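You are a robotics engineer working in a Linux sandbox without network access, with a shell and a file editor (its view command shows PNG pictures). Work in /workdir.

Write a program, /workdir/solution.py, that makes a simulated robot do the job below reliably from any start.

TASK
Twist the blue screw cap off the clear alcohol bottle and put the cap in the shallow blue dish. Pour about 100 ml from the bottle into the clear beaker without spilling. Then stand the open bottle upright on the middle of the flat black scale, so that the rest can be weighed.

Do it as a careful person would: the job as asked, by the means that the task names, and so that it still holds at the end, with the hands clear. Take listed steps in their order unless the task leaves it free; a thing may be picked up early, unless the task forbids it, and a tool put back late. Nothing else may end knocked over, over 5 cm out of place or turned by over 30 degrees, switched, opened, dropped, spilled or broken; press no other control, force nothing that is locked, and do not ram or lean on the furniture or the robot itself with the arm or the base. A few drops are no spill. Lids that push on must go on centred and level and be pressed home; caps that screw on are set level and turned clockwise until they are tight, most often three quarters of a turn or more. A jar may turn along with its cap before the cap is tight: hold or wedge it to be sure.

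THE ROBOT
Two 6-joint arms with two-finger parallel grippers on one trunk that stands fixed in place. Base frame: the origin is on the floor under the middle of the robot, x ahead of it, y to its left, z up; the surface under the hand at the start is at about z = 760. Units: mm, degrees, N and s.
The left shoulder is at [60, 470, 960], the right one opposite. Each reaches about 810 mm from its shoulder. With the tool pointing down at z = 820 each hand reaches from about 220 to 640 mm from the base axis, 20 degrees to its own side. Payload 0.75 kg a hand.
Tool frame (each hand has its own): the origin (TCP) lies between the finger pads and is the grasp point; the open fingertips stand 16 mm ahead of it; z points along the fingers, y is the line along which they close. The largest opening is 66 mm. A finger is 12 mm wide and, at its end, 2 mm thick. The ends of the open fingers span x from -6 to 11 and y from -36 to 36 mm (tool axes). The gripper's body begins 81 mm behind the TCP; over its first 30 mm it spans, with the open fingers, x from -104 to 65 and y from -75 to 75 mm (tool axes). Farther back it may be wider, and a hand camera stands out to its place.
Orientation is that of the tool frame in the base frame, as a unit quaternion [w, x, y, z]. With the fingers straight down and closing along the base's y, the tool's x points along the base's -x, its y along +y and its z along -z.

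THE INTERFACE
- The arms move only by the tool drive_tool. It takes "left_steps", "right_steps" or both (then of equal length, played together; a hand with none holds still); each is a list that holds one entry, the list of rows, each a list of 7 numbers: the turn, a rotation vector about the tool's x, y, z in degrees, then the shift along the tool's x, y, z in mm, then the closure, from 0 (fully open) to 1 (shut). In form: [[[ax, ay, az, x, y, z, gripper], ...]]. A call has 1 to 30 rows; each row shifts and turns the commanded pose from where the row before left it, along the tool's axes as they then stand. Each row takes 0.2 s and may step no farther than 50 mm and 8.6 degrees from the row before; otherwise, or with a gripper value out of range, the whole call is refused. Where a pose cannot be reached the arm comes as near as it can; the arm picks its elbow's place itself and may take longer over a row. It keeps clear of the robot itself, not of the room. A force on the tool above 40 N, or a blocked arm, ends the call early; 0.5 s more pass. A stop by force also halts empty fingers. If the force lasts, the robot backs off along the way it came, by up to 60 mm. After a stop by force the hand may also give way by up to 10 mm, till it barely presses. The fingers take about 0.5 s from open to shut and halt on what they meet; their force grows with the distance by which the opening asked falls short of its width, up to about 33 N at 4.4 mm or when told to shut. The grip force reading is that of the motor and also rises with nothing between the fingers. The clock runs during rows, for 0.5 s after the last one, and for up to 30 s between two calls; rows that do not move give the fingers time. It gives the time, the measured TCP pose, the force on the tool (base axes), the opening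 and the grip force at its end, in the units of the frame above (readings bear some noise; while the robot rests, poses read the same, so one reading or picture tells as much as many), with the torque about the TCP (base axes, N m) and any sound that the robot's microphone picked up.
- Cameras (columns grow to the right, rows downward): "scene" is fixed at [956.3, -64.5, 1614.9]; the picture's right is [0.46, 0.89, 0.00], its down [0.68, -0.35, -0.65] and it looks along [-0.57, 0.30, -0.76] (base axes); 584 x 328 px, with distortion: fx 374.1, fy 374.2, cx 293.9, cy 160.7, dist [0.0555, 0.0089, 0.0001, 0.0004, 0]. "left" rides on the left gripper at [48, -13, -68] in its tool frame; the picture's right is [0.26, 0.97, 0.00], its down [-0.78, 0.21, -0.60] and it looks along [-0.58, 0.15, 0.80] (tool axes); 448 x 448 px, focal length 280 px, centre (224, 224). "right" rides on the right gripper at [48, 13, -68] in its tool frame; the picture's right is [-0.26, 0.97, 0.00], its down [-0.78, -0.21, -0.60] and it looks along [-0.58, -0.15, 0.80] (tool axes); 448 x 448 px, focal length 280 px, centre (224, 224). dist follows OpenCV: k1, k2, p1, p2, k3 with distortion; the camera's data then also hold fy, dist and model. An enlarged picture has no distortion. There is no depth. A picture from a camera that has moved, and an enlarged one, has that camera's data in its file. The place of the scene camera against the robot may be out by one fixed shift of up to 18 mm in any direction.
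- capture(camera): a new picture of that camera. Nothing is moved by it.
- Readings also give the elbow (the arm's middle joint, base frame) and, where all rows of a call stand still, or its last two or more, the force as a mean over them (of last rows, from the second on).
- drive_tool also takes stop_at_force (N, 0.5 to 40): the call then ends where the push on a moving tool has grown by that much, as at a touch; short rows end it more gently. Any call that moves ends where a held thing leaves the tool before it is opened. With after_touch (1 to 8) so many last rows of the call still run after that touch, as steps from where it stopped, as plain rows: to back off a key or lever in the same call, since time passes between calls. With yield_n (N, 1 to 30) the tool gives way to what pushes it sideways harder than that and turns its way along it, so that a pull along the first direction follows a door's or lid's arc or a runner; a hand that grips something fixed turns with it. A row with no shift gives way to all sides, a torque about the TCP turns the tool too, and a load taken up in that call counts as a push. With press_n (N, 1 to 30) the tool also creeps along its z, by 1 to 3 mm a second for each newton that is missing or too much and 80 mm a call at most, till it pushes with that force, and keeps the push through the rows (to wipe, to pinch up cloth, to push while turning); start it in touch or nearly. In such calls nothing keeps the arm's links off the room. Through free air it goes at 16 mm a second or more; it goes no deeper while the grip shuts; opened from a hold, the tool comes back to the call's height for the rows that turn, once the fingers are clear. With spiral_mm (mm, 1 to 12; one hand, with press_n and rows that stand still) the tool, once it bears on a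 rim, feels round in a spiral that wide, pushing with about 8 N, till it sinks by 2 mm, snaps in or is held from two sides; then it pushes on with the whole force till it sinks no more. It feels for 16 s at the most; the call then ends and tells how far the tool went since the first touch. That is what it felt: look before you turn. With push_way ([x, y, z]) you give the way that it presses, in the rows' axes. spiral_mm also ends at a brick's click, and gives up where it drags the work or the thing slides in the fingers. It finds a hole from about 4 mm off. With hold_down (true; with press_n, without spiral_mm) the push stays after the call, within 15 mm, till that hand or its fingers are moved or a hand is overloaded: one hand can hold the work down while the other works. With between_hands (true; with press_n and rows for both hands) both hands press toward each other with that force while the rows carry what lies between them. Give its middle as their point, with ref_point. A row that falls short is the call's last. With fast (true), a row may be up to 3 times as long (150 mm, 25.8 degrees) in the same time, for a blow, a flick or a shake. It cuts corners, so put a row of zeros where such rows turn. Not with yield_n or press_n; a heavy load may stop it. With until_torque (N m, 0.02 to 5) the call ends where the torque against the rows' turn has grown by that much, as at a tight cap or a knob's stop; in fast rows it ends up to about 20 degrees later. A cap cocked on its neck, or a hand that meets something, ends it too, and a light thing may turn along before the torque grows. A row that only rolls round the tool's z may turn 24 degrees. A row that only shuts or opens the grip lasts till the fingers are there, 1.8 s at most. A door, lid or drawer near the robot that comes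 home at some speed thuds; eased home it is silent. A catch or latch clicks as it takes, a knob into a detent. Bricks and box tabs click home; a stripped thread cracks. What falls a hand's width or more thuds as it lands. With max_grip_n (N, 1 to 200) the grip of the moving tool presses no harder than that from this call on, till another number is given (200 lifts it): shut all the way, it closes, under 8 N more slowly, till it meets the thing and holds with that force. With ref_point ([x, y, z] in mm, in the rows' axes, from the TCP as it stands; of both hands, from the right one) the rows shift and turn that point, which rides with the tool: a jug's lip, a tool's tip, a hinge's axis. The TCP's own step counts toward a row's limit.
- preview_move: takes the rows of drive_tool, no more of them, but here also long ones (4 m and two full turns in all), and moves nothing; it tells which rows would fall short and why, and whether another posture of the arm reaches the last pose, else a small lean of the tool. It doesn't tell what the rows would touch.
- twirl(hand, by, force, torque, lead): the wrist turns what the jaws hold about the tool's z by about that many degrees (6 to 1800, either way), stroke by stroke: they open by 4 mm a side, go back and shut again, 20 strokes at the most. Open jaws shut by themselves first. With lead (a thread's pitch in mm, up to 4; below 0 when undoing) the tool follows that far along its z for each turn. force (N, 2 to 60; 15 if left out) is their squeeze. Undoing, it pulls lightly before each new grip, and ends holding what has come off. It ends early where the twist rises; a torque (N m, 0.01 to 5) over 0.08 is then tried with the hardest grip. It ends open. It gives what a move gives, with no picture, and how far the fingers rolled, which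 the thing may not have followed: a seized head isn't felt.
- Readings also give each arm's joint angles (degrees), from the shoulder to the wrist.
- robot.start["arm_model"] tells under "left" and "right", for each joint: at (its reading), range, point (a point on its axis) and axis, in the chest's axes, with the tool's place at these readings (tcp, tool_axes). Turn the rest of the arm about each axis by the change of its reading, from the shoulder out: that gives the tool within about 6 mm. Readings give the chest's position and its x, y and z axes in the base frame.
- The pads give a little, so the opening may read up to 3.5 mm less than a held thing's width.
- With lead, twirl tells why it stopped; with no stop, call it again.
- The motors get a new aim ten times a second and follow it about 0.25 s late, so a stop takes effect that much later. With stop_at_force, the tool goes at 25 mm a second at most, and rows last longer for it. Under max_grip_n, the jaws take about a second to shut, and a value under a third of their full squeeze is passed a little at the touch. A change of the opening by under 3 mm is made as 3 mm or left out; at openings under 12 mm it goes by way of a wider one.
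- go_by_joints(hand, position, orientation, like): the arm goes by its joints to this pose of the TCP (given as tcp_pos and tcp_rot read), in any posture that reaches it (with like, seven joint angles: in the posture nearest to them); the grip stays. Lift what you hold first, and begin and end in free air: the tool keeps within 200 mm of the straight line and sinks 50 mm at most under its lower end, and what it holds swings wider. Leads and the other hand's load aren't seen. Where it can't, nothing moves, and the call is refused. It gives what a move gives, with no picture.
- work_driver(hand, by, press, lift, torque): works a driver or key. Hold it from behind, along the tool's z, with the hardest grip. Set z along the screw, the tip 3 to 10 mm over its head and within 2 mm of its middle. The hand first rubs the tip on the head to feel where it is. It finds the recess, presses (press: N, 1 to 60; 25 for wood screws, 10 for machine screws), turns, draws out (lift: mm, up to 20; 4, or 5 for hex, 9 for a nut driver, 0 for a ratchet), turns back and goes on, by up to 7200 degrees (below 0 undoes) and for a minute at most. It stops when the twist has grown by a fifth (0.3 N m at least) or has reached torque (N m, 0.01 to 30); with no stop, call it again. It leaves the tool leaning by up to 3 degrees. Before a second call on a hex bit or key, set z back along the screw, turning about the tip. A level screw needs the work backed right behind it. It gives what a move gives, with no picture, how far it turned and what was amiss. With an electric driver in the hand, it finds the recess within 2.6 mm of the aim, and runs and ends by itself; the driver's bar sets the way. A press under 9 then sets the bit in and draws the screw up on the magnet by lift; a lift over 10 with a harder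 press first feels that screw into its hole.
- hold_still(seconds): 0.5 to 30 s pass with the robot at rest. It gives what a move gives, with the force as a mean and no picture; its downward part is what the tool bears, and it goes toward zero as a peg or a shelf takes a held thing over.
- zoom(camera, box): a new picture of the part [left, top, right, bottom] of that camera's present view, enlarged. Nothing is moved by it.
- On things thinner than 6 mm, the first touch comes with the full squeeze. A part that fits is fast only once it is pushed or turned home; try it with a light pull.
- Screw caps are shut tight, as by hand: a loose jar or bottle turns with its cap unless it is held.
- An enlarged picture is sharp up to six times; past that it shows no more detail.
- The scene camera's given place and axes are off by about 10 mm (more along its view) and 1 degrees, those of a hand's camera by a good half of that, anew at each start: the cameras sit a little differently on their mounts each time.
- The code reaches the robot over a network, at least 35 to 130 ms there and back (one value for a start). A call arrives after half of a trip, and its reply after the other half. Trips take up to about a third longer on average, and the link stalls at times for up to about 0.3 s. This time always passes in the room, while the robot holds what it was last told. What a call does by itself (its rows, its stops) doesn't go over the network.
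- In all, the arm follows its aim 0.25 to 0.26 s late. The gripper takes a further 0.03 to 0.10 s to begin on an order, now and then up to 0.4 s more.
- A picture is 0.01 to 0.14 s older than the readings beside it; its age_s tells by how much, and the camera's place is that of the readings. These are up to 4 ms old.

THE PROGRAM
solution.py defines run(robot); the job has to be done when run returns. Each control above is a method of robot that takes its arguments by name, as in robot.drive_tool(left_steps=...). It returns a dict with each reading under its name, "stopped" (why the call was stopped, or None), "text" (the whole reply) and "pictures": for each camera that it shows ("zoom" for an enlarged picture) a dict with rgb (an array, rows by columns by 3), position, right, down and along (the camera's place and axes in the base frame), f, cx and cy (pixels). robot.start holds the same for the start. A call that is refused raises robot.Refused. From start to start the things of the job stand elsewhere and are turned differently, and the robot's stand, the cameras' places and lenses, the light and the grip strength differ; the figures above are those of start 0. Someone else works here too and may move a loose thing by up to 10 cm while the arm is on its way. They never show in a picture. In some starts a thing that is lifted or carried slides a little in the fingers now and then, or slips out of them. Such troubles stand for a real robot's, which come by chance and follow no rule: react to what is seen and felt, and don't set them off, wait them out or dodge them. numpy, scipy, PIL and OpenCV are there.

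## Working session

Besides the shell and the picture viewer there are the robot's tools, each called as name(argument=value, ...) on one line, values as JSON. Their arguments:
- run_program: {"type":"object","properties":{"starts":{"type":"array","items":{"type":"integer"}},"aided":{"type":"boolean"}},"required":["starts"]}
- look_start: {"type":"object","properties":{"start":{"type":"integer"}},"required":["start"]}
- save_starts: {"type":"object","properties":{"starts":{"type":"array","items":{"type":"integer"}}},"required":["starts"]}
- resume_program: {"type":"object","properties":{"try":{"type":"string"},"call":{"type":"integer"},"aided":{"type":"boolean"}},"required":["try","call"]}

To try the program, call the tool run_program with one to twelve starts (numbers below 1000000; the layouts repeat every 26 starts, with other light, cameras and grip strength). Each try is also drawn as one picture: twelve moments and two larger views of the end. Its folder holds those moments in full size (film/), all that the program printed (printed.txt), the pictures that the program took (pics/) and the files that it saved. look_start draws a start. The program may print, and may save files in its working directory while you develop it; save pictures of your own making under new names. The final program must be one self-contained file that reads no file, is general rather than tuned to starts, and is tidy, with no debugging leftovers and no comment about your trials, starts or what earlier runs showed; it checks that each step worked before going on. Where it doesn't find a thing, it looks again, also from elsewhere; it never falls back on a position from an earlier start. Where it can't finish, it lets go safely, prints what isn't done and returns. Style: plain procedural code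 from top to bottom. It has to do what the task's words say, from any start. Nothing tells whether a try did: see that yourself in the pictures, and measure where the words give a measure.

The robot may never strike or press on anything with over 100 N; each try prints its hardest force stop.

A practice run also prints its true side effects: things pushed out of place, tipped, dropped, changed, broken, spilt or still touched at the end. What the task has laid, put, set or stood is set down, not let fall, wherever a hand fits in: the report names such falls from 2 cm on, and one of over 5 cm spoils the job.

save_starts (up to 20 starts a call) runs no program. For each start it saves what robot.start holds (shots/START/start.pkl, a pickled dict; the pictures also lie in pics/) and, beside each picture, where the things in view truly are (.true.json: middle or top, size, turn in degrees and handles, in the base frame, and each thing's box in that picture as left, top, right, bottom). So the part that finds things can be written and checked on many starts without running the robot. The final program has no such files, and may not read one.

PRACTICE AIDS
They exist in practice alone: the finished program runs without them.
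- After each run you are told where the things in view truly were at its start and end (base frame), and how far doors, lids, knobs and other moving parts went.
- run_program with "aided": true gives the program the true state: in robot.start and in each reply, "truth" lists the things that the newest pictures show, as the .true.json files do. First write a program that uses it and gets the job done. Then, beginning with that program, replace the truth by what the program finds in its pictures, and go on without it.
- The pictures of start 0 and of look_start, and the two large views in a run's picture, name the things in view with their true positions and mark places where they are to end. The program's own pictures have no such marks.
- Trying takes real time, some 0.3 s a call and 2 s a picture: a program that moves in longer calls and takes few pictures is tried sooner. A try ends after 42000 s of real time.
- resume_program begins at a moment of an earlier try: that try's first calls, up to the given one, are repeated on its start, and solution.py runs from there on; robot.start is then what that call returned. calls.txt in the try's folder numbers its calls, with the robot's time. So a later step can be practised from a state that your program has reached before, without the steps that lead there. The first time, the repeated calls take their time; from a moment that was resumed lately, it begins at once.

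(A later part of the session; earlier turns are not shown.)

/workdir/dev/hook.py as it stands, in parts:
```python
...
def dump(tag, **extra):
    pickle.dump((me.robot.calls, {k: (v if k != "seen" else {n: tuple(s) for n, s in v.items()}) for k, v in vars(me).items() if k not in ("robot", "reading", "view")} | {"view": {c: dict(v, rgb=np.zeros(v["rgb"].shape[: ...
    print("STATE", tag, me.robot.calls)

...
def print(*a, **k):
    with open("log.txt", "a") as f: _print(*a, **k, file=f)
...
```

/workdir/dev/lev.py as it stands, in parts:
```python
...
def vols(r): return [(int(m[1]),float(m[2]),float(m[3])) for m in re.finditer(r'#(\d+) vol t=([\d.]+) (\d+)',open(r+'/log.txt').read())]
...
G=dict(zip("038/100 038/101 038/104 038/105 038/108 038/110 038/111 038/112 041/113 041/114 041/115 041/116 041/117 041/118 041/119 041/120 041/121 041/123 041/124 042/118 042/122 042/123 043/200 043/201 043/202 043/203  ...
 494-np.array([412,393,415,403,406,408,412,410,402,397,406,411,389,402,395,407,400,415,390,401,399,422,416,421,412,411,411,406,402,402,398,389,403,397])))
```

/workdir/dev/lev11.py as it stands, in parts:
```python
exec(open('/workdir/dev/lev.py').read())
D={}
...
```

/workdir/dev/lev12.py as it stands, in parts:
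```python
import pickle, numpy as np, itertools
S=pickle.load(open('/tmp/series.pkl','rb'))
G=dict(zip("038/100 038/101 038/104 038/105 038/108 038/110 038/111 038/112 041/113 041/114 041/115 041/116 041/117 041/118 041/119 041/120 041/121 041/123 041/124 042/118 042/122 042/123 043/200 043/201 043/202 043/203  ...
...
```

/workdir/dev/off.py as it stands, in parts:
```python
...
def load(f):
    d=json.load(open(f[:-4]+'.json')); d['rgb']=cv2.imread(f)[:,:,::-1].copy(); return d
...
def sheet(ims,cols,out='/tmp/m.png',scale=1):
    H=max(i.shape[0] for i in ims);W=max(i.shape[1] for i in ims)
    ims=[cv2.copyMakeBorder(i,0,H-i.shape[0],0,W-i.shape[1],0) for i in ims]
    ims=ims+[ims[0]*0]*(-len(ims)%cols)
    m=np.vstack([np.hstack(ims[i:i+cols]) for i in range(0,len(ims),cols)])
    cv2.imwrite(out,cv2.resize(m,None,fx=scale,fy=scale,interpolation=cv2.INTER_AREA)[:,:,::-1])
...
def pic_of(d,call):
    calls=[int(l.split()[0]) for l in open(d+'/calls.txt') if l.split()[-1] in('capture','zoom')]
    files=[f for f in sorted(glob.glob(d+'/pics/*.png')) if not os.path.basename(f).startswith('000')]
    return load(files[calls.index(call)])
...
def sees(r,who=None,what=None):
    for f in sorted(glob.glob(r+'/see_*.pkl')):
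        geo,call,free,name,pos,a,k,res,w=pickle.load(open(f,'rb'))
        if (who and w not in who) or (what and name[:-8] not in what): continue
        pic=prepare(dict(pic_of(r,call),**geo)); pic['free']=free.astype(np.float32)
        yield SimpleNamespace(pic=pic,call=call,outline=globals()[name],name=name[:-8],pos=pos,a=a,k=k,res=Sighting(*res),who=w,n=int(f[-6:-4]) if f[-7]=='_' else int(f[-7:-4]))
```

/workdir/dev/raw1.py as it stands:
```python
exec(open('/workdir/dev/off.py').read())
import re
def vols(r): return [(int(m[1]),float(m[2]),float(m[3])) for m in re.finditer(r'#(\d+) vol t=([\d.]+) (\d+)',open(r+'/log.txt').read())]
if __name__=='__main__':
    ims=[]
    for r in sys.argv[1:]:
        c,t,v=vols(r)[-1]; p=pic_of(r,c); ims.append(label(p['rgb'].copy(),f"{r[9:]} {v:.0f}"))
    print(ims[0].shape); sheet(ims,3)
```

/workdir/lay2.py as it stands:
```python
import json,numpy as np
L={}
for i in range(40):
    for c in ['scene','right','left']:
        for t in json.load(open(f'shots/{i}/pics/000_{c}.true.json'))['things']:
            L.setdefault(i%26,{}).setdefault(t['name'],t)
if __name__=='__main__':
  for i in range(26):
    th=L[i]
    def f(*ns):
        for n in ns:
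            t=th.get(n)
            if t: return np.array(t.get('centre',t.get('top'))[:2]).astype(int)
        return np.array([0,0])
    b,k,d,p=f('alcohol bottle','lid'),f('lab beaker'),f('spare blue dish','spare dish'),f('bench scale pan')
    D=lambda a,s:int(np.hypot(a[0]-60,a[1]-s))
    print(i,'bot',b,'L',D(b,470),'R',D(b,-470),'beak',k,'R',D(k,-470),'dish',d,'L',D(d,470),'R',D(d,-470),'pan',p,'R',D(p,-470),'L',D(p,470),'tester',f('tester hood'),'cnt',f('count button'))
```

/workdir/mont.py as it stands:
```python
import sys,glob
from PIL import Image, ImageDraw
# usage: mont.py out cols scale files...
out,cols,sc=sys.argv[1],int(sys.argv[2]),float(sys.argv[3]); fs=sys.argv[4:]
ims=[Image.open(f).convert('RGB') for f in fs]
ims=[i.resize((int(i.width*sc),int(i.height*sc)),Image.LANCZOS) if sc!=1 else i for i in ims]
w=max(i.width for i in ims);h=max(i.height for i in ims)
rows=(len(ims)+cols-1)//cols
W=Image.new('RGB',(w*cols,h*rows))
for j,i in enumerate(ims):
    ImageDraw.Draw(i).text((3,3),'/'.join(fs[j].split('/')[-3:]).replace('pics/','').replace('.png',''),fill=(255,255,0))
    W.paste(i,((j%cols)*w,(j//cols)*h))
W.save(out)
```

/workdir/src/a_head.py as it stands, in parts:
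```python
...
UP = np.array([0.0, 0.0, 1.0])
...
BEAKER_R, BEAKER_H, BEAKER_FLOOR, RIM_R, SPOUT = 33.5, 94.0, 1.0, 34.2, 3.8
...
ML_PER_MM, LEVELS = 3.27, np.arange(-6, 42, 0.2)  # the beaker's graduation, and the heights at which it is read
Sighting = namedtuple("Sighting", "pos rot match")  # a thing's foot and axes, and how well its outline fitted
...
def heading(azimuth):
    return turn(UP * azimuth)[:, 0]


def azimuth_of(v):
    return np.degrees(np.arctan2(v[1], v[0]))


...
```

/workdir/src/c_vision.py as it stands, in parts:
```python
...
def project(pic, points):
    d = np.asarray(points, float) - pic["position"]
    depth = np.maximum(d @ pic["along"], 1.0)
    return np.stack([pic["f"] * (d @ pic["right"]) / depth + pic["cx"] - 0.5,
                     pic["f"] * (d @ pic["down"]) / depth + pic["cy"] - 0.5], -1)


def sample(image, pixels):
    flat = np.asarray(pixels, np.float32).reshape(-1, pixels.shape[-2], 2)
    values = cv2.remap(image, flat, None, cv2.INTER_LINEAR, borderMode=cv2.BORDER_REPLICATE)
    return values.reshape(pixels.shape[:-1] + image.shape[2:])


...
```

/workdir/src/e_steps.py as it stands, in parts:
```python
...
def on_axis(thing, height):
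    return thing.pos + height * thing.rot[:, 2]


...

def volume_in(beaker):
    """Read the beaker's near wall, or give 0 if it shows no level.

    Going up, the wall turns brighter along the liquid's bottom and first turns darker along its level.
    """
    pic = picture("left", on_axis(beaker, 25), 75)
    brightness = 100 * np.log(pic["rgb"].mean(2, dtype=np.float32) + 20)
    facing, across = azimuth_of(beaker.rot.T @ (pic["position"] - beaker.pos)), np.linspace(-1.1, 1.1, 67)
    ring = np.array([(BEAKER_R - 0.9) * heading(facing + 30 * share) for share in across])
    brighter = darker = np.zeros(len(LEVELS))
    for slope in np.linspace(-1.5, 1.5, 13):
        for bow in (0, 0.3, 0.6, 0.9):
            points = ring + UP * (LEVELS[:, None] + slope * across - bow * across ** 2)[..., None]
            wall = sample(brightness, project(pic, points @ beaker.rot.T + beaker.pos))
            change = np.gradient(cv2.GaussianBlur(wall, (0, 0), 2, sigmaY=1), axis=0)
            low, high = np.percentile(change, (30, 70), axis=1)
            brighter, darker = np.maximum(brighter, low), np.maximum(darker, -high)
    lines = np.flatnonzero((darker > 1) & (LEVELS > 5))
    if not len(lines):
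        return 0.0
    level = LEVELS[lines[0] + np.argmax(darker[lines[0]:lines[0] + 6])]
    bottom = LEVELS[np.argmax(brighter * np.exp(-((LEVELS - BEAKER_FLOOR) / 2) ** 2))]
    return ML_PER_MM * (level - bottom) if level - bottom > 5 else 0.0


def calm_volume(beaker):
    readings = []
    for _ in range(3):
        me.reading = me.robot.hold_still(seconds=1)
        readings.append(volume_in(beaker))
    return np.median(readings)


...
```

View /tmp/disp.png

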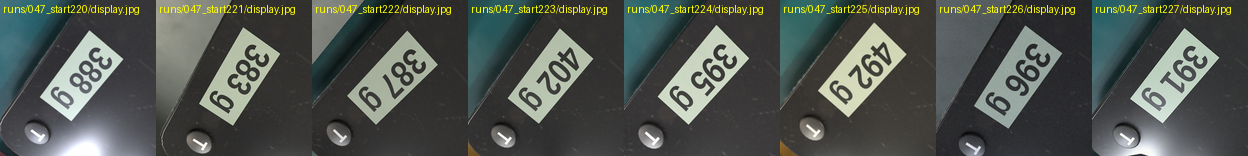

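```bash
cd /workdir; cat dev/raw2.py; cat dev/off.py; grep -n ' vol \|see_beaker\|see_held' runs/047_start225/log.txt | cut -c1-140 | tail -32; ls runs/047_start225/pics | tail -30
```

```text
exec(open('/workdir/dev/raw1.py').read().split("if __name__")[0])
ims=[]
for a in sys.argv[1:]:
    r,ks=a.split(':')
    for k in ks.split(','):
        c,t,v=vols(r)[int(k)]; p=pic_of(r,c); ims.append(label(p['rgb'].copy(),f"{r[9:]} [{k}] {v:.0f}"))
sheet(ims,4,scale=0.8)
import sys,glob,json,os,time; sys.path.insert(0,'/workdir')
import numpy as np,cv2
np.set_printoptions(precision=1,suppress=True,linewidth=170)
from lay2 import L
exec(''.join(open(f).read() for f in sorted(glob.glob('/workdir/src/*.py'))))
def load(f):
    d=json.load(open(f[:-4]+'.json')); d['rgb']=cv2.imread(f)[:,:,::-1].copy(); return d
def tool_of(pic,hand):
    side=MIRROR[hand]; along=unit([-0.5769,-0.1531*side,0.8024]); down=unit(np.cross(along,[-0.256*side,0.9667,0]))
    axes=np.column_stack([np.cross(down,along),down,along])
    rot=Rotation.from_matrix(np.column_stack([pic['right'],pic['down'],pic['along']])@axes.T).as_matrix()
    return pic['position']-rot@[47.5,12.6*side,-68.1],rot
def true(start):
    th=L[start%26]; g=lambda *ns:[np.array([*th[n].get('centre',th[n].get('top'))[:2],760.]) for n in ns if n in th][0]
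    return dict(bottle=g('alcohol bottle','lid'),byaw=th['lab beaker']['yaw']+180,beaker=g('lab beaker')+2*heading(th['lab beaker']['yaw']),dish=g('spare blue dish','spare dish'),scale=g('bench scale pan')-[18,0,0])
def overlay(pic,items,S=1,mask=True):
    im=pic['rgb'].copy()
    if mask: im[pic['free']<0.5]=im[pic['free']<0.5]//2+np.array([40,0,40],np.uint8)
    im=cv2.resize(im,None,fx=S,fy=S,interpolation=cv2.INTER_CUBIC)
    for o,f in items:
        for u,v in strokes_in_picture(pic,o,f.pos,f.rot)[1]: cv2.circle(im,(int((u+.5)*S),int((v+.5)*S)),0 if S<1.5 else 1,(0,255,0) if f.match>.6 else (255,0,0),-1)
    return im
def sheet(ims,cols,out='/tmp/m.png',scale=1):
    H=max(i.shape[0] for i in ims);W=max(i.shape[1] for i in ims)
    ims=[cv2.copyMakeBorder(i,0,H-i.shape[0],0,W-i.shape[1],0) for i in ims]
    ims=ims+[ims[0]*0]*(-len(ims)%cols)
    m=np.vstack([np.hstack(ims[i:i+cols]) for i in range(0,len(ims),cols)])
    cv2.imwrite(out,cv2.resize(m,None,fx=scale,fy=scale,interpolation=cv2.INTER_AREA)[:,:,::-1])
def label(im,t): cv2.putText(im,t,(4,16),0,0.5,(255,255,0),1); return im
def pic_of(d,call):
    calls=[int(l.split()[0]) for l in open(d+'/calls.txt') if l.split()[-1] in('capture','zoom')]
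    files=[f for f in sorted(glob.glob(d+'/pics/*.png')) if not os.path.basename(f).startswith('000')]
    return load(files[calls.index(call)])
import pickle
def sees(r,who=None,what=None):
    for f in sorted(glob.glob(r+'/see_*.pkl')):
        geo,call,free,name,pos,a,k,res,w=pickle.load(open(f,'rb'))
        if (who and w not in who) or (what and name[:-8] not in what): continue
        pic=prepare(dict(pic_of(r,call),**geo)); pic['free']=free.astype(np.float32)
        yield SimpleNamespace(pic=pic,call=call,outline=globals()[name],name=name[:-8],pos=pos,a=a,k=k,res=Sighting(*res),who=w,n=int(f[-6:-4]) if f[-7]=='_' else int(f[-7:-4]))
118:#128 vol t=176.00 0 tilt 48.0 48.0 est -1
121:#131 vol t=177.70 0 tilt 49.2 49.4 est 4
123:#133 vol t=178.70 0 tilt 50.4 50.7 est 14
125:#135 vol t=179.60 0 tilt 51.2 51.6 est 23
127:#137 vol t=180.50 0 tilt 52.0 52.4 est 29
129:#139 vol t=181.50 0 tilt 52.8 53.1 est 39
131:#141 vol t=182.40 0 tilt 54.0 54.2 est 0
133:#143 vol t=183.40 0 tilt 55.2 55.4 est 0
135:#145 vol t=184.30 0 tilt 56.4 56.6 est 0
137:#147 vol t=185.20 0 tilt 57.6 57.9 est 0
139:#149 vol t=186.20 0 tilt 58.8 59.1 est 0
141:#151 vol t=187.10 0 tilt 60.0 60.0 est 0
143:#153 vol t=188.00 0 tilt 61.2 61.6 est 0
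145:#155 vol t=188.90 0 tilt 62.4 62.7 est 0
147:#157 vol t=189.90 0 tilt 63.6 63.8 est 0
149:#159 vol t=191.00 0 tilt 64.8 65.1 est 0
151:#161 vol t=192.00 108 tilt 66.0 66.2 est 0
153:#163 vol t=193.20 107 tilt 67.2 67.4 est 13
155:#166 vol t=196.90 0 tilt 48.0 47.9 est -1
156:#168 vol t=198.60 0 tilt 48.0 47.9 est -1
157:#170 vol t=200.30 0 tilt 48.0 47.9 est -1
174:#181 see 41 see_beaker beaker m=0.82 pos=[ 528 -124  757] d=[-2.  -7.5  3. ] lean=[-1.3  0.4]
176:#183 see 42 see_held_bottle open m=0.64 pos=[342 -86 818] d=[1.2 4.5 0.6] lean=[32.5 -6. ]
178:#185 see 43 see_held_bottle open m=0.59 pos=[ 377 -100  812] d=[-1.6 -3.2 -0.9] lean=[36.7 -6.2]
180:#187 see 44 see_held_bottle open m=0.61 pos=[366 -95 816] d=[ 0.  -0.8  0.1] lean=[40.8 -6.6]
181:#188 see 45 see_beaker beaker m=0.83 pos=[ 527 -124  757] d=[-0.2  0.1  0.4] lean=[-1.1  0.6]
183:#191 vol t=229.90 19 tilt 48.0 48.2 est -1
184:#193 vol t=231.70 93 tilt 48.0 48.2 est -1
185:#195 vol t=233.40 93 tilt 48.0 48.2 est -1
194:#201 see 47 see_held_bottle open m=0.56 pos=[374 -60 814] d=[3.4 3.7 4.3] lean=[-0.3 -2.2]
196:#203 see 48 see_held_bottle open m=0.56 pos=[369 -62 810] d=[0.2 1.3 0.3] lean=[-0.   2.8]
199:#206 see 50 see_held_bottle open m=0.58 pos=[370 -62 791] d=[-0.9  1.5  0.5] lean=[-0.1  2.8]
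212_zoom.json
212_zoom.png
214_zoom.json
214_zoom.png
217_zoom.json
217_zoom.png
218_zoom.json
218_zoom.png
221_zoom.json
221_zoom.png
223_zoom.json
223_zoom.png
225_zoom.json
225_zoom.png
231_zoom.json
231_zoom.png
232_zoom.json
232_zoom.png
234_zoom.json
234_zoom.png
236_zoom.json
236_zoom.png
237_zoom.json
237_zoom.png
248_zoom.json
248_zoom.png
250_zoom.json
250_zoom.png
251_zoom.json
251_zoom.png
```

```bash
cd /workdir; sed -n '/STEP pour/,/STEP stand/p' runs/047_start220/log.txt | cut -c1-150
```

```text
STEP pour
STATE 155_pour 155
#156 jump look_from_above t=234 l [ 418   11 1070] miss=[ 1  3 -8] 1.5 F=[-13  14  -6] w=66.1 
#157 see 36 find beaker m=0.76 pos=[ 583 -227  746] d=[-0.3 -0.5 -2. ] lean=[ 1.7 -2.1]
#158 go watch t=238 l [485 -79 944] miss=[ 1  3 -2] 0.6 F=[-15  15  -5] w=66.1 
#159 see 37 see_beaker beaker m=0.69 pos=[ 579 -222  757] d=[-4.8  4.4 11.1] lean=[ 0.1 -2. ]
#160 go bring_to_beaker t=242 r [ 468 -200  901] miss=[2 0 3] 1.2 F=[ 1  1 -1] w=60.5 
#161 see 38 see_held_bottle open m=0.70 pos=[ 393 -195  825] d=[-6.9 -2.1 -4. ] lean=[33.6 -5.3]
#162 go bring_to_beaker t=246 r [ 513 -207  886] miss=[-1  2  0] 0.5 F=[ 0  0 -1] w=60.5 
#163 see 39 see_held_bottle open m=0.65 pos=[ 430 -200  817] d=[-0.1 -2.5 -0.8] lean=[37.7 -7.5]
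#164 go bring_to_beaker t=248 r [ 510 -206  879] miss=[ 0  0 -1] 0.2 F=[ 0 -1 -1] w=60.5 
#165 see 40 see_held_bottle open m=0.65 pos=[ 417 -191  820] d=[-1.7  5.3  1.4] lean=[42.3 -9.5]
#166 see 41 see_beaker beaker m=0.65 pos=[ 580 -223  756] d=[ 1.  -1.3 -1.3] lean=[ 0.1 -2.3]
#167 go bring_to_beaker t=251 r [ 511 -212  878] miss=[-1  0  0] 0.4 F=[-5 -1  0] w=60.5 
#169 vol t=252.20 0 tilt 48.0 48.1 est -1
#171 vol t=253.90 0 tilt 48.0 48.0 est -1
#173 vol t=255.60 0 tilt 48.0 48.0 est -1
#174 go run_in t=256 r [ 498 -211  869] miss=[-13   0 -10] 5.1 F=[10  1 -2] w=60.5 
#175 go run_in t=257 r [ 495 -211  866] miss=[-16   0 -12] 5.8 F=[-5 -2  1] w=60.5 
#176 vol t=257.30 0 tilt 49.2 52.6 est 4
#177 go run_in t=258 r [ 494 -211  865] miss=[-16  -1 -11] 5.7 F=[-13  -3   3] w=60.5 
#178 vol t=258.40 0 tilt 50.4 53.7 est 14
#179 go run_in t=260 r [ 493 -211  864] miss=[-16  -1 -11] 6.0 F=[-14  -3   2] w=60.5 
#180 vol t=259.60 0 tilt 51.3 54.8 est 26
#181 go run_in t=261 r [ 492 -210  863] miss=[-17   0 -11] 6.0 F=[-13  -1   3] w=60.5 
#182 vol t=260.80 0 tilt 52.3 55.3 est 31
#183 go run_in t=262 r [ 492 -211  861] miss=[-16   0 -11] 5.8 F=[-11  -2   2] w=60.5 
#184 vol t=261.90 0 tilt 53.2 56.2 est 42
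#185 go run_in t=263 r [ 490 -211  860] miss=[-17   0 -12] 6.1 F=[-14  -3   3] w=60.5 
#186 vol t=263.00 0 tilt 54.4 57.7 est 0
#187 go run_in t=264 r [ 490 -210  858] miss=[-16   0 -12] 5.8 F=[-8 -1  0] w=60.5 
#188 vol t=264.10 0 tilt 55.6 58.7 est 0
#189 go run_in t=265 r [ 489 -210  857] miss=[-16   0 -12] 6.2 F=[-9 -2  1] w=60.5 
#190 vol t=265.40 0 tilt 56.8 60.1 est 0
#191 go run_in t=266 r [ 488 -210  856] miss=[-16   0 -11] 6.0 F=[-4  0  1] w=60.5 
#192 vol t=266.50 0 tilt 58.0 61.1 est 0
#193 go run_in t=268 r [ 487 -210  853] miss=[-18  -1 -12] 6.4 F=[-15  -2   2] w=60.5 
#194 vol t=267.60 0 tilt 59.2 62.6 est 0
#195 go run_in t=269 r [ 486 -210  852] miss=[-17  -1 -11] 6.1 F=[-14  -2   3] w=60.5 
#196 vol t=268.70 0 tilt 60.4 63.7 est 0
#197 go run_in t=270 r [ 486 -209  850] miss=[-17   0 -11] 6.3 F=[-14  -2   2] w=60.5 
#198 vol t=269.80 0 tilt 61.6 65.0 est 0
#199 go run_in t=271 r [ 486 -210  849] miss=[-17  -1 -11] 6.2 F=[-13  -2   3] w=60.5 
#200 vol t=270.90 0 tilt 62.8 66.1 est 0
#201 go run_in t=272 r [ 486 -210  847] miss=[-16  -1 -11] 6.2 F=[-12  -1   4] w=60.5 
#202 vol t=272.20 0 tilt 64.0 67.2 est 0
#203 go run_in t=273 r [ 484 -210  845] miss=[-17  -1 -11] 6.2 F=[-10  -1   2] w=60.5 
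#204 vol t=273.30 0 tilt 65.2 68.3 est 0
#205 go run_in t=274 r [ 484 -210  843] miss=[-17  -1 -12] 6.2 F=[-12  -1   2] w=60.5 
#206 vol t=274.50 0 tilt 66.4 69.7 est 0
#207 go run_in t=276 r [ 483 -210  842] miss=[-17  -2 -11] 6.0 F=[-13   0   3] w=60.5 
#208 vol t=275.60 0 tilt 67.6 70.8 est 0
#209 go run_in t=277 r [ 483 -210  840] miss=[-17  -2 -11] 6.3 F=[-14  -2   4] w=60.5 
#210 vol t=276.70 0 tilt 68.8 71.9 est 0
#211 go run_in t=278 r [ 483 -210  838] miss=[-17  -2 -11] 6.2 F=[-13  -2   3] w=60.5 
#212 vol t=277.90 0 tilt 70.0 72.9 est 0
#213 go run_in t=279 r [ 483 -210  838] miss=[-17  -2 -12] 6.2 F=[-15  -1   3] w=60.5 
#214 vol t=279.00 35 tilt 71.2 74.2 est 0
#215 go run_in t=280 r [ 482 -210  838] miss=[-17  -2 -13] 6.4 F=[-10  -2   1] w=60.5 
#216 vol t=280.10 37 tilt 72.0 75.1 est 43
#217 go run_in t=281 r [ 482 -210  839] miss=[-17  -2 -13] 6.5 F=[-13  -2   2] w=60.5 
#218 vol t=281.20 39 tilt 72.9 76.0 est 52
#219 go run_in t=282 r [ 481 -210  839] miss=[-17  -2 -14] 6.4 F=[-12  -1   2] w=60.5 
#220 vol t=282.30 0 tilt 73.7 77.0 est 57
#221 go run_in t=284 r [ 480 -210  840] miss=[-18  -2 -15] 6.6 F=[-2  0 -7] w=60.5 
#222 vol t=283.50 0 tilt 74.6 78.0 est 68
#223 go run_in t=285 r [ 481 -211  841] miss=[-18  -3 -15] 6.5 F=[ 0  1 -8] w=60.5 
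#224 vol t=284.60 57 tilt 75.5 78.9 est 79
#225 go run_in t=286 r [ 482 -211  842] miss=[-16  -3 -14] 6.5 F=[-2  0 -5] w=60.5 
#226 vol t=285.70 66 tilt 76.4 79.7 est 89
#227 go run_in t=287 r [ 481 -211  844] miss=[-17  -3 -14] 6.6 F=[-3  0 -5] w=60.5 
#228 vol t=286.80 0 tilt 77.3 80.6 est 81
#229 go run_in t=288 r [ 482 -211  845] miss=[-16  -3 -14] 6.2 F=[ 0  1 -5] w=60.5 
#230 vol t=288.00 73 tilt 78.2 81.2 est 92
#231 go run_in t=289 r [ 481 -211  846] miss=[-17  -3 -14] 6.6 F=[-3  0 -5] w=60.5 
#232 vol t=289.10 84 tilt 79.1 82.3 est 93
#233 go run_in t=290 r [ 481 -211  846] miss=[-17  -3 -14] 6.8 F=[-1  1 -5] w=60.5 
#234 vol t=290.20 101 tilt 79.4 82.9 est 97
#235 go run_in t=293 r [ 511 -211  878] miss=[-1  0 -1] 0.5 F=[ 4  0 -1] w=60.5 
#237 vol t=294.50 97 tilt 48.0 47.9 est -1
#239 vol t=296.20 97 tilt 48.0 47.9 est -1
#241 vol t=297.90 97 tilt 48.0 47.9 est -1
About 97 ml are in the beaker.
#242 go leave_beaker t=301 r [ 444 -201  922] miss=[0 0 1] 0.4 F=[2 1 0] w=60.5 
#243 go wait_over_scale t=304 r [ 439 -162  917] miss=[ 0 -2  3] 0.9 F=[-3 -2  0] w=60.5 
#244 go raise_left t=306 l [ 467  -26 1042] miss=[1 3 2] 0.9 F=[-12  10  -6] w=66.1 
STEP stand_on_scale
```

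```bash
cd /workdir; head -c 600 dev/raw1.py; python3 dev/raw2.py runs/047_start225:0,17,18,19,21,22,23,24 ; cp /tmp/m.png /tmp/m1.png; python3 mont.py /tmp/m2.png 4 0.9 runs/047_start220/fit_19_bottle.jpg runs/047_start220/fit_20_bottle.jpg runs/047_start220/fit_21_bottle.jpg runs/047_start220/fit_22_bottle.jpg
```

```text
exec(open('/workdir/dev/off.py').read())
import re
def vols(r): return [(int(m[1]),float(m[2]),float(m[3])) for m in re.finditer(r'#(\d+) vol t=([\d.]+) (\d+)',open(r+'/log.txt').read())]
if __name__=='__main__':
    ims=[]
    for r in sys.argv[1:]:
        c,t,v=vols(r)[-1]; p=pic_of(r,c); ims.append(label(p['rgb'].copy(),f"{r[9:]} {v:.0f}"))
    print(ims[0].shape); sheet(ims,3)
```

View /tmp/m1.png

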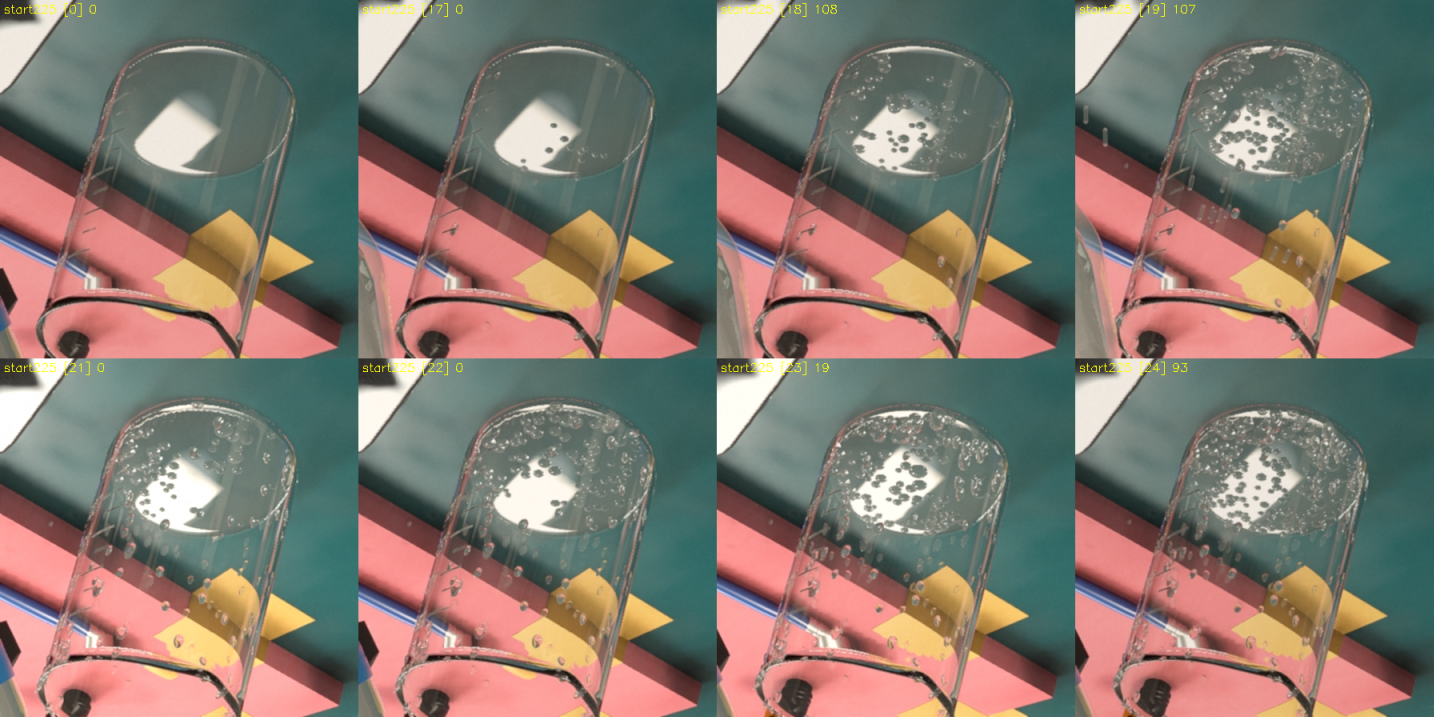

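View /tmp/m2.png

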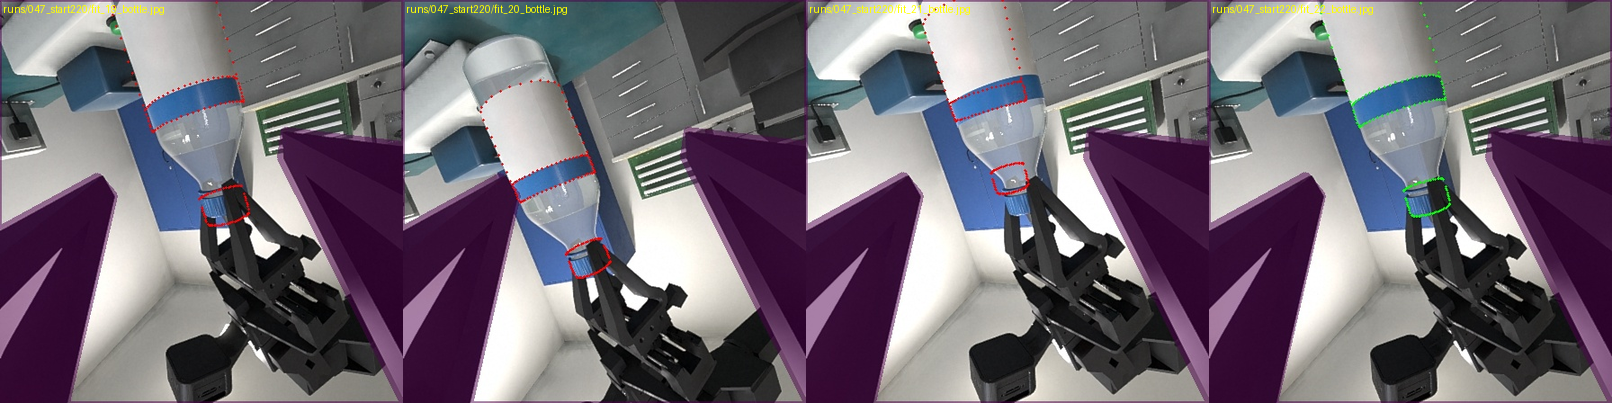

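```bash
cd /workdir; cat > dev/lev14.py <<'E'
exec(open('/workdir/dev/lev.py').read())
G.update(zip([f"046/{n}" for n in range(212,220)],[110,102,99,95,99,101,97,100]))
G.update(zip([f"047/{n}" for n in range(220,228)],[97,110,107,92,99,2,98,103]))
S=pickle.load(open('/tmp/series.pkl','rb'))
def history(n,r):
    if n in S:
        tilt=48; wet=False; out=[]; top=48
        for t,o,_,a in S[n]:
            out.append((t,tilt)); wet|=o>0
            if a=='T': tilt=max(tilt,top-3 if tilt==48 and wet else 0)+(1.3 if wet else 2.5); top=tilt
            if a=='B': tilt=48
        return out
    return [(float(m[1]),float(m[2])) for m in re.finditer(r'vol t=([\d.]+) \d+ tilt [\d.]+ ([\d.]+)',open(r+'/log.txt').read())]
def truth(h,g):
    on=np.arange(50,90,.02); V=0*on; out=[]; t0=h[0][0]
    for t,tilt in h:
        for _ in range(10): V=V+min(t-t0,2)/10*0.09*np.clip(12*(tilt-on)-V,0,60)**1.5
        t0=t; out.append(V)
    b=np.argmin(np.abs(V+min(g/20,1.5)-g)); return [o[b] for o in out]
D=[]
for n,g in G.items():
    r='runs/'+n.replace('/','_start')
    if n in ('038/104','043/203'): continue
    h=history(n,r); T=truth(h,g); V=vols(r); SB=[s for s in sees(r,who=('see_beaker',))]
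    for i,((k,t,v),tv) in enumerate(zip(V,T)):
        if tv==0 and i%4 and (i+3>=len(T) or T[i+3]==0): continue
        s=[s for s in SB if s.call<k][-1]; corr=s.pic['position']-np.array(pic_of(r,s.call)['position'])
        p=pic_of(r,k); p['position']=np.array(p['position'])+corr
        for q in ('right','down','along'): p[q]=np.array(p[q])
        calm=h[i][1]<50 and tv>0
        D.append(dict(n=n,i=i,v=g if calm and tv>g-4 else tv,calm=calm,pic={q:p[q] for q in ('rgb','position','right','down','along','f','cx','cy')},b=tuple(s.res)))
pickle.dump(D,open('/tmp/gauge.pkl','wb')); print(len(D))
E
python3 dev/lev14.py; python3 - <<'E'
import pickle,glob,numpy as np
np.set_printoptions(precision=1,suppress=True,linewidth=170)
A={'left':[],'right':[]}
for f in glob.glob('/workdir/runs/04[3-7]_start*/state_*.pkl'):
    s=pickle.load(open(f,'rb'))[1]['slack']
    if '047_start220' in f: print(f[-28:],s['right'].ravel()); continue
    for h in A: A[h].append(s[h].ravel())
for h in A: print(h); print(np.percentile(A[h],[0,1,50,99,100],axis=0))
E
```

```text
990
tart220/state_000_survey.pkl [ 0.2  2.2  0.8  0.3  0.7  0.3 -0.2  0.  -0.1 -0.3 -0.1 -0.3]
t220/state_092_hand_over.pkl [   0.3    0.6    0.8   -4.7    0.1  708.8   -0.2    0.    -0.1 -709.8    0.3    5.6]
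t220/state_049_hand_over.pkl [ 0.2  2.2  0.8  0.3  0.7  0.3 -0.2  0.  -0.1 -0.3 -0.1 -0.3]
rt220/state_071_back_off.pkl [   0.1    1.4    0.9    0.3    0.1  708.8   -0.2   -0.1   -0.1 -709.8    0.5    0.1]
art220/state_112_unscrew.pkl [  -0.3    0.7    1.    -5.4    0.4  714.8   -0.1    0.1    0.1 -713.8   -0.2    5. ]
20/state_038_take_by_cap.pkl [ 0.2  2.2  0.8  0.3  0.7  0.3 -0.2  0.  -0.1 -0.3 -0.1 -0.3]
rt220/state_087_back_off.pkl [   0.3    0.6    0.8   -4.7    0.1  708.8   -0.2    0.    -0.1 -709.8    0.3    5.6]
t220/state_078_hand_over.pkl [   0.3    0.6    0.7   -3.2    0.1  708.8   -0.2   -0.1   -0.1 -709.8    0.5    3.8]
rt220/state_055_back_off.pkl [ 0.2  2.2  0.9  0.3  0.7  0.3 -0.1  0.1 -0.1 -0.8 -0.   0.1]
t220/state_138_place_cap.pkl [  -0.     2.2    1.    -5.7    0.8  714.8   -0.1    0.1   -0.3 -714.3   -0.2    4.8]
state_244_stand_on_scale.pkl [  -0.1    1.9    0.6   -6.7    0.9  715.9   -0.1   -0.6   -0.5 -714.4    0.1    4.5]
rt220/state_082_back_off.pkl [   0.3    0.6    0.8   -4.7    0.1  708.8   -0.2    0.    -0.1 -709.8    0.3    5.6]
t220/state_062_hand_over.pkl [   0.2    1.4    0.9    0.3    0.1  359.6   -0.1    0.1   -0.1 -359.9   -0.     0.1]
_start220/state_155_pour.pkl [  -0.     2.2    1.    -5.7    0.8  714.8   -0.1    0.1   -0.3 -714.3   -0.2    4.8]
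left
[[ -0.1   1.8  -0.4  -3.3  -0.6  -3.4  -0.5  -0.3  -0.7 -18.8  -0.7 -17.6]
 [ -0.    2.    0.   -1.2  -0.3  -1.1  -0.3  -0.2  -0.5  -5.6  -0.7  -3.7]
 [  0.2   2.3   0.8   0.2   0.3   0.3  -0.2   0.1  -0.1  -0.2  -0.1  -0.3]
 [  0.3   3.5   1.4   3.4   0.7   5.7   0.1   0.6   0.6   0.8   0.3   1.5]
 [  0.3   3.5   1.6  16.9   1.2  18.8   0.1   0.9   0.6   3.2   0.6   3.6]]
right
[[-0.2  1.4  0.3 -1.7 -0.1 -0.5 -0.4 -0.5 -0.8 -0.8 -0.4 -1.3]
 [-0.1  1.6  0.4 -1.1  0.1 -0.5 -0.4 -0.4 -0.8 -0.8 -0.4 -1.1]
 [ 0.2  2.2  0.8  0.3  0.7  0.3 -0.2  0.  -0.1 -0.3 -0.1 -0.3]
 [ 0.4  2.9  1.1  0.9  1.   0.9  0.1  0.5  0.1  0.9  0.4  0.5]
 [ 0.5  3.   1.2  1.2  1.1  1.4  0.1  0.6  0.3  1.3  0.5  0.7]]
```

```bash
cd /workdir; for d in runs/04[1-7]_start*; do printf "%s " ${d#runs/}; grep 'grip_body \(bottle\|open\) m' $d/log.txt | head -4 | sed 's/.*m=\([0-9.]*\).*/\1/' | tr '\n' ' '; grep -c MISHAP $d/log.txt; done | awk 'NF>3' | sort -k2 -n | head -14
cat > dev/lev15.py <<'E'
exec(open('/workdir/dev/off.py').read())
D=pickle.load(open('/tmp/gauge.pkl','rb'))
def unroll(d,levels=LEVELS,ang=np.arange(-60,61,1.)):
    pic,b=d['pic'],Sighting(*d['b'])
    near=azimuth_of(b.rot.T@(pic['position']-b.pos))
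    ring=np.array([(BEAKER_R-.9)*heading(near+a) for a in ang])
    return sample(pic['rgb'].astype(np.float32),project(pic,(ring+levels[:,None,None]*UP)@b.rot.T+b.pos))
def old(d):
    global picture
    picture=lambda *a:d['pic']; return volume_in(Sighting(*d['b']))
def tile(d,t):
    im=np.clip(unroll(d)[::-1]*1.3,0,255).astype(np.uint8).copy(); im=cv2.resize(im,(160,200))
    y=int(200-(d['v']/3.27+1+6)/48*200); cv2.line(im,(0,y),(8,y),(255,0,0),2)
    if d['r']: y=int(200-(d['r']/3.27+1+6)/48*200); cv2.line(im,(150,y),(159,y),(0,255,0),2)
    cv2.putText(im,t,(2,12),0,0.4,(255,255,0),1); return im
if __name__=='__main__':
    for d in D: d['r']=old(d)
    pickle.dump(D,open('/tmp/gauge.pkl','wb'))
    F=[d for d in D if d['r'] and abs(d['r']-d['v'])>22]
    print(len(F),[(d['n'],round(d['v']),round(d['r'])) for d in F])
    T=[d for d in D if d['r'] and abs(d['r']-d['v'])<12 and not d['calm']][::30]; C=[d for d in D if d['calm'] and d['v']>20][::7]
    sheet([tile(d,f"{d['n']} {d['v']:.0f} {d['r']:.0f}") for d in F[::2][:18]+T[:9]+C[:9]],9)
E
python3 dev/lev15.py
```

```text
047_start220 0.38 0.52 0.34 0.56 4
043_start210 0.47 0.62 0.60 0.45 0
044_start210 0.52 0.61 0.61 0.50 0
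044_start206 0.53 0.58 0.64 0.49 0
041_start116 0.55 0.61 0.68 0.55 0
042_start123 0.56 0.62 0.65 0.52 2
041_start123 0.57 0.59 0.65 0.46 0
043_start201 0.58 0.59 0.64 0.57 0
041_start113 0.59 0.65 0.71 0.64 0
042_start118 0.59 0.73 0.65 0.37 3
046_start217 0.59 0.64 0.71 0.58 0
047_start222 0.59 0.66 0.70 0.58 0
047_start224 0.59 0.58 0.74 0.62 0
041_start118 0.60 0.70 0.66 0.34 0
40 [('038/110', 0, 23), ('038/110', 46, 97), ('041/115', 6, 68), ('041/117', 14, 67), ('041/124', 84, 114), ('043/200', 0, 24), ('043/200', 3, 27), ('043/200', 11, 41), ('043/201', 0, 54), ('043/201', 3, 27), ('043/202', 13, 133), ('043/206', 2, 135), ('043/207', 50, 133), ('046/212', 0, 136), ('046/212', 86, 63), ('046/214', 0, 51), ('046/214', 0, 107), ('046/214', 44, 132), ('046/214', 53, 132), ('046/216', 0, 101), ('046/216', 0, 60), ('046/216', 0, 22), ('046/216', 0, 23), ('046/216', 0, 23), ('046/216', 0, 23), ('046/219', 18, 92), ('047/220', 1, 35), ('047/220', 6, 37), ('047/220', 14, 39), ('047/221', 0, 44), ('047/221', 8, 65), ('047/221', 16, 43), ('047/223', 0, 68), ('047/224', 0, 131), ('047/225', 0, 108), ('047/225', 2, 107), ('047/225', 2, 93), ('047/225', 2, 93), ('047/226', 1, 29), ('047/227', 0, 75)]
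```

View /tmp/m.png

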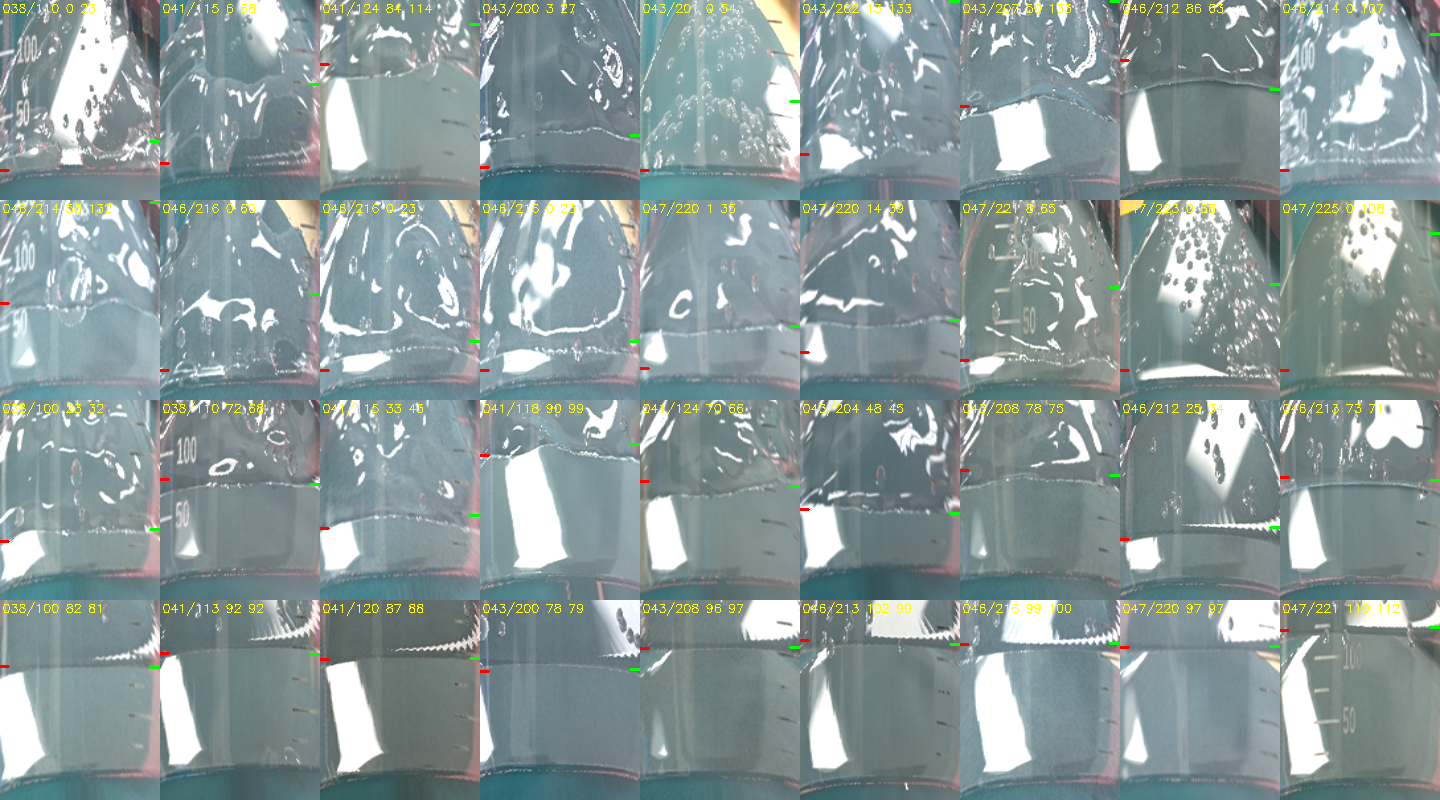

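```bash
cd /workdir; cat > dev/lev16.py <<'E'
exec(open('/workdir/dev/lev15.py').read().split("if __name__")[0])
def feats(d):
    pic,beaker=d['pic'],Sighting(*d['b'])
    brightness = 100 * np.log(pic["rgb"].mean(2, dtype=np.float32) + 20)
    facing, across = azimuth_of(beaker.rot.T @ (pic["position"] - beaker.pos)), np.linspace(-1.1, 1.1, 67)
    ring = np.array([(BEAKER_R - 0.9) * heading(facing + 30 * share) for share in across])
    brighter = darker = np.zeros(len(LEVELS))
    for slope in np.linspace(-1.5, 1.5, 13):
        for bow in (0, 0.3, 0.6, 0.9):
            points = ring + UP * (LEVELS[:, None] + slope * across - bow * across ** 2)[..., None]
            wall = sample(brightness, project(pic, points @ beaker.rot.T + beaker.pos))
            change = np.gradient(cv2.GaussianBlur(wall, (0, 0), 2, sigmaY=1), axis=0)
            low, high = np.percentile(change, (30, 70), axis=1)
            brighter, darker = np.maximum(brighter, low), np.maximum(darker, -high)
    lines = np.flatnonzero((darker > 1) & (LEVELS > 5))
    i=lines[0] + np.argmax(darker[lines[0]:lines[0] + 6]); level = LEVELS[i]
    bottom = LEVELS[np.argmax(brighter * np.exp(-((LEVELS - BEAKER_FLOOR) / 2) ** 2))]
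    wall=sample(brightness, project(pic, (ring+UP*LEVELS[:,None,None]) @ beaker.rot.T + beaker.pos))
    change = np.abs(np.gradient(cv2.GaussianBlur(wall, (0, 0), 2, sigmaY=1), axis=0))
    band=(LEVELS>bottom+2)&(LEVELS<max(level-2,bottom+2.5))
    return darker[i], np.median(change[band]), np.percentile(change[band].max(0),30), np.percentile(change[band].mean(0),30),np.median(change[band],axis=1).max()
R=[d for d in D if d['r']]
for d in R: d['f']=np.array(feats(d))
bad=lambda d:d['r']-d['v']>36 or d['r']>110 and d['r']-d['v']>25
np.set_printoptions(precision=2)
for d in R:
    if bad(d): print(d['n'],round(d['v']),round(d['r']),d['f'])
for name,sel in (('stream',[d for d in R if not bad(d) and not d['calm']]),('calm',[d for d in R if not bad(d) and d['calm']])):
    print(name,len(sel)); print(np.percentile([d['f'] for d in sel],[0,5,25,50,75,90,95,99,100],axis=0))
print('stream n',sum(d['v']>20 and not d['calm'] for d in D),'miss',sum(d['v']>20 and not d['calm'] and not d['r'] for d in D))
E
python3 dev/lev16.py
```

```text
038/110 46 97 [1.41 0.19 4.54 0.54 2.62]
041/115 6 68 [1.31 0.49 5.45 0.94 2.02]
041/117 14 67 [1.06 0.52 4.25 0.85 2.59]
041/124 84 114 [2.25 0.11 4.35 0.39 1.95]
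043/201 0 54 [1.47 0.41 3.   0.58 1.02]
043/202 13 133 [1.07 0.73 8.53 1.28 2.51]
043/206 2 135 [1.18 0.56 7.76 1.05 7.82]
043/207 50 133 [ 1.34  0.38 13.79  1.12  2.12]
046/212 0 136 [ 1.15  0.58 10.95  1.4   6.5 ]
046/214 0 51 [1.52 1.74 9.41 2.35 4.91]
046/214 0 107 [1.31 0.5  8.67 1.3  5.26]
046/214 44 132 [1.53 0.31 3.15 0.45 1.58]
046/214 53 132 [1.24 0.33 7.   0.89 2.45]
046/216 0 101 [2.43 0.42 4.97 0.89 3.54]
046/216 0 60 [1.43 0.63 6.7  1.24 2.61]
046/219 18 92 [2.26 0.37 6.73 0.85 1.02]
047/221 0 44 [1.37 0.46 4.2  0.93 2.82]
047/221 8 65 [ 1.23  0.51 10.16  1.46  2.76]
047/223 0 68 [1.56 0.79 8.27 1.26 8.47]
047/224 0 131 [1.02 0.8  4.96 1.05 2.03]
047/225 0 108 [1.27 0.28 4.55 0.83 4.26]
047/225 2 107 [1.87 0.85 5.05 1.18 4.26]
047/225 2 93 [1.18 1.21 6.67 1.53 4.13]
047/225 2 93 [1.22 1.26 6.09 1.56 3.77]
047/227 0 75 [1.08 0.59 4.42 0.89 1.58]
stream 520
[[ 1.    0.05  0.14  0.05  0.11]
 [ 1.19  0.07  0.22  0.08  0.15]
 [ 2.46  0.09  0.41  0.11  0.27]
 [ 3.29  0.13  0.69  0.15  0.47]
 [ 4.61  0.17  1.43  0.22  0.87]
 [ 5.65  0.21  2.11  0.34  1.48]
 [ 6.31  0.31  2.89  0.57  1.75]
 [ 7.6   1.08  5.63  1.2   3.25]
 [10.07  4.5   8.12  4.05  7.89]]
calm 74
[[1.17 0.05 0.22 0.07 0.14]
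 [1.68 0.06 0.24 0.07 0.15]
 [3.   0.08 0.39 0.09 0.24]
 [3.64 0.11 0.55 0.13 0.42]
 [4.44 0.15 0.97 0.18 0.87]
 [4.95 0.18 1.61 0.21 1.41]
 [5.5  0.19 1.89 0.23 1.47]
 [5.58 0.71 4.73 0.88 2.39]
 [5.6  2.06 5.57 2.04 3.83]]
stream n 512 miss 47
```

```bash
cd /workdir; python3 - <<'E'
p='src/e_steps.py'; s=open(p).read()
a=s.index("def volume_in(beaker):"); b=s.index("def calm_volume(beaker):")
s=s[:a]+'''def brightening(pic, beaker, slope, bow):
    """How the beaker's near wall brightens upward across lines of this shape; one row for each of LEVELS."""
    facing, across = azimuth_of(beaker.rot.T @ (pic["position"] - beaker.pos)), np.linspace(-1.1, 1.1, 67)
    angles = np.radians(facing + 30 * across)
    ring = (BEAKER_R - 0.9) * np.column_stack([np.cos(angles), np.sin(angles), 0 * angles])
    points = ring + UP * (LEVELS[:, None] + slope * across - bow * across ** 2)[..., None]
    wall = sample(pic["rgb"], project(pic, points @ beaker.rot.T + beaker.pos)).mean(2)
    return np.gradient(cv2.GaussianBlur(100 * np.log(wall + 20), (0, 0), 2, sigmaY=1), axis=0)


def volume_in(beaker):
    """Going up, the wall turns brighter at the liquid's bottom, stays smooth, and turns darker at its level.

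    Gives 0 if that is not what the picture shows.
    """
    pic = picture("left", on_axis(beaker, 25), 75)
    lines = [brightening(pic, beaker, slope, bow) for slope in np.linspace(-1.5, 1.5, 13) for bow in (0, 0.3, 0.6, 0.9)]
    low, high = np.percentile(lines, (30, 70), axis=3)
    brighter, darker = low.max(0), -high.min(0)
    bottom = LEVELS[np.argmax(brighter * np.exp(-((LEVELS - BEAKER_FLOOR) / 2) ** 2))]
    first = np.argmax((darker > 1) & (LEVELS > 5))
    level = LEVELS[first + np.argmax(darker[first:first + 6])]
    if level < bottom + 5:
        return 0.0
    liquid = brightening(pic, beaker, 0, 0.3)[(LEVELS > bottom + 2) & (LEVELS < level - 2)]
    return ML_PER_MM * (level - bottom) if np.mean(np.abs(liquid).max(0) < 2.4) > 0.3 else 0.0


'''+s[b:]
open(p,'w').write(s)
E
cat > dev/lev17.py <<'E'
exec(open('/workdir/dev/lev15.py').read().split("if __name__")[0])
t=time.time()
for d in D: d['g']=old(d)
print((time.time()-t)/len(D))
pickle.dump(D,open('/tmp/gauge.pkl','wb'))
bad=lambda d:d['g']-d['v']>36 or d['g']>110 and d['g']-d['v']>25
print([(d['n'],round(d['v']),round(d['g'])) for d in D if bad(d)])
print('stream n',sum(d['v']>20 and not d['calm'] for d in D),'miss',sum(d['v']>20 and not d['calm'] and not d['g'] for d in D))
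C=[d for d in D if d['calm'] and d['v']>20]; print([(d['n'],round(d['v']),round(d['r']),round(d['g'])) for d in C if abs(d['g']-d['v'])>4]); e=np.array([d['g']-d['v'] for d in C if d['g']]); print(len(C),e.mean(),e.std())
print([(d['n'],round(d['v']),round(d['r']),round(d['g'])) for d in D if d['g'] and abs(d['g']-d['r'])>3])
E
python3 dev/lev17.py
```

```text
Traceback (most recent call last):
  File "/workdir/dev/lev17.py", line 3, in <module>
    for d in D: d['g']=old(d)
                       ~~~^^^
  File "<string>", line 10, in old
  File "<string>", line 892, in volume_in
numpy.exceptions.AxisError: axis 3 is out of bounds for array of dimension 3
```

```bash
cd /workdir; sed -i 's/np.percentile(lines, (30, 70), axis=3)/np.percentile(lines, (30, 70), axis=2)/; s/wall = sample(pic\["rgb"\], project/wall = sample(pic["rgb"].astype(np.float32), project/' src/e_steps.py; grep -n "axis=2\|wall = sample" src/e_steps.py; python3 dev/lev17.py
```

```text
247:    wall = sample(pic["rgb"].astype(np.float32), project(pic, points @ beaker.rot.T + beaker.pos)).mean(2)
258:    low, high = np.percentile(lines, (30, 70), axis=2)
0.06818512015872531
[]
stream n 512 miss 73
[('042/118', 93, 86, 86), ('042/122', 95, 101, 101), ('043/211', 97, 99, 0), ('046/212', 110, 105, 105), ('047/221', 36, 41, 41), ('047/221', 36, 41, 41)]
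73 0.4799910330987742 1.9426940992204382
[('041/121', 38, 0, 35), ('043/207', 50, 133, 58)]
```

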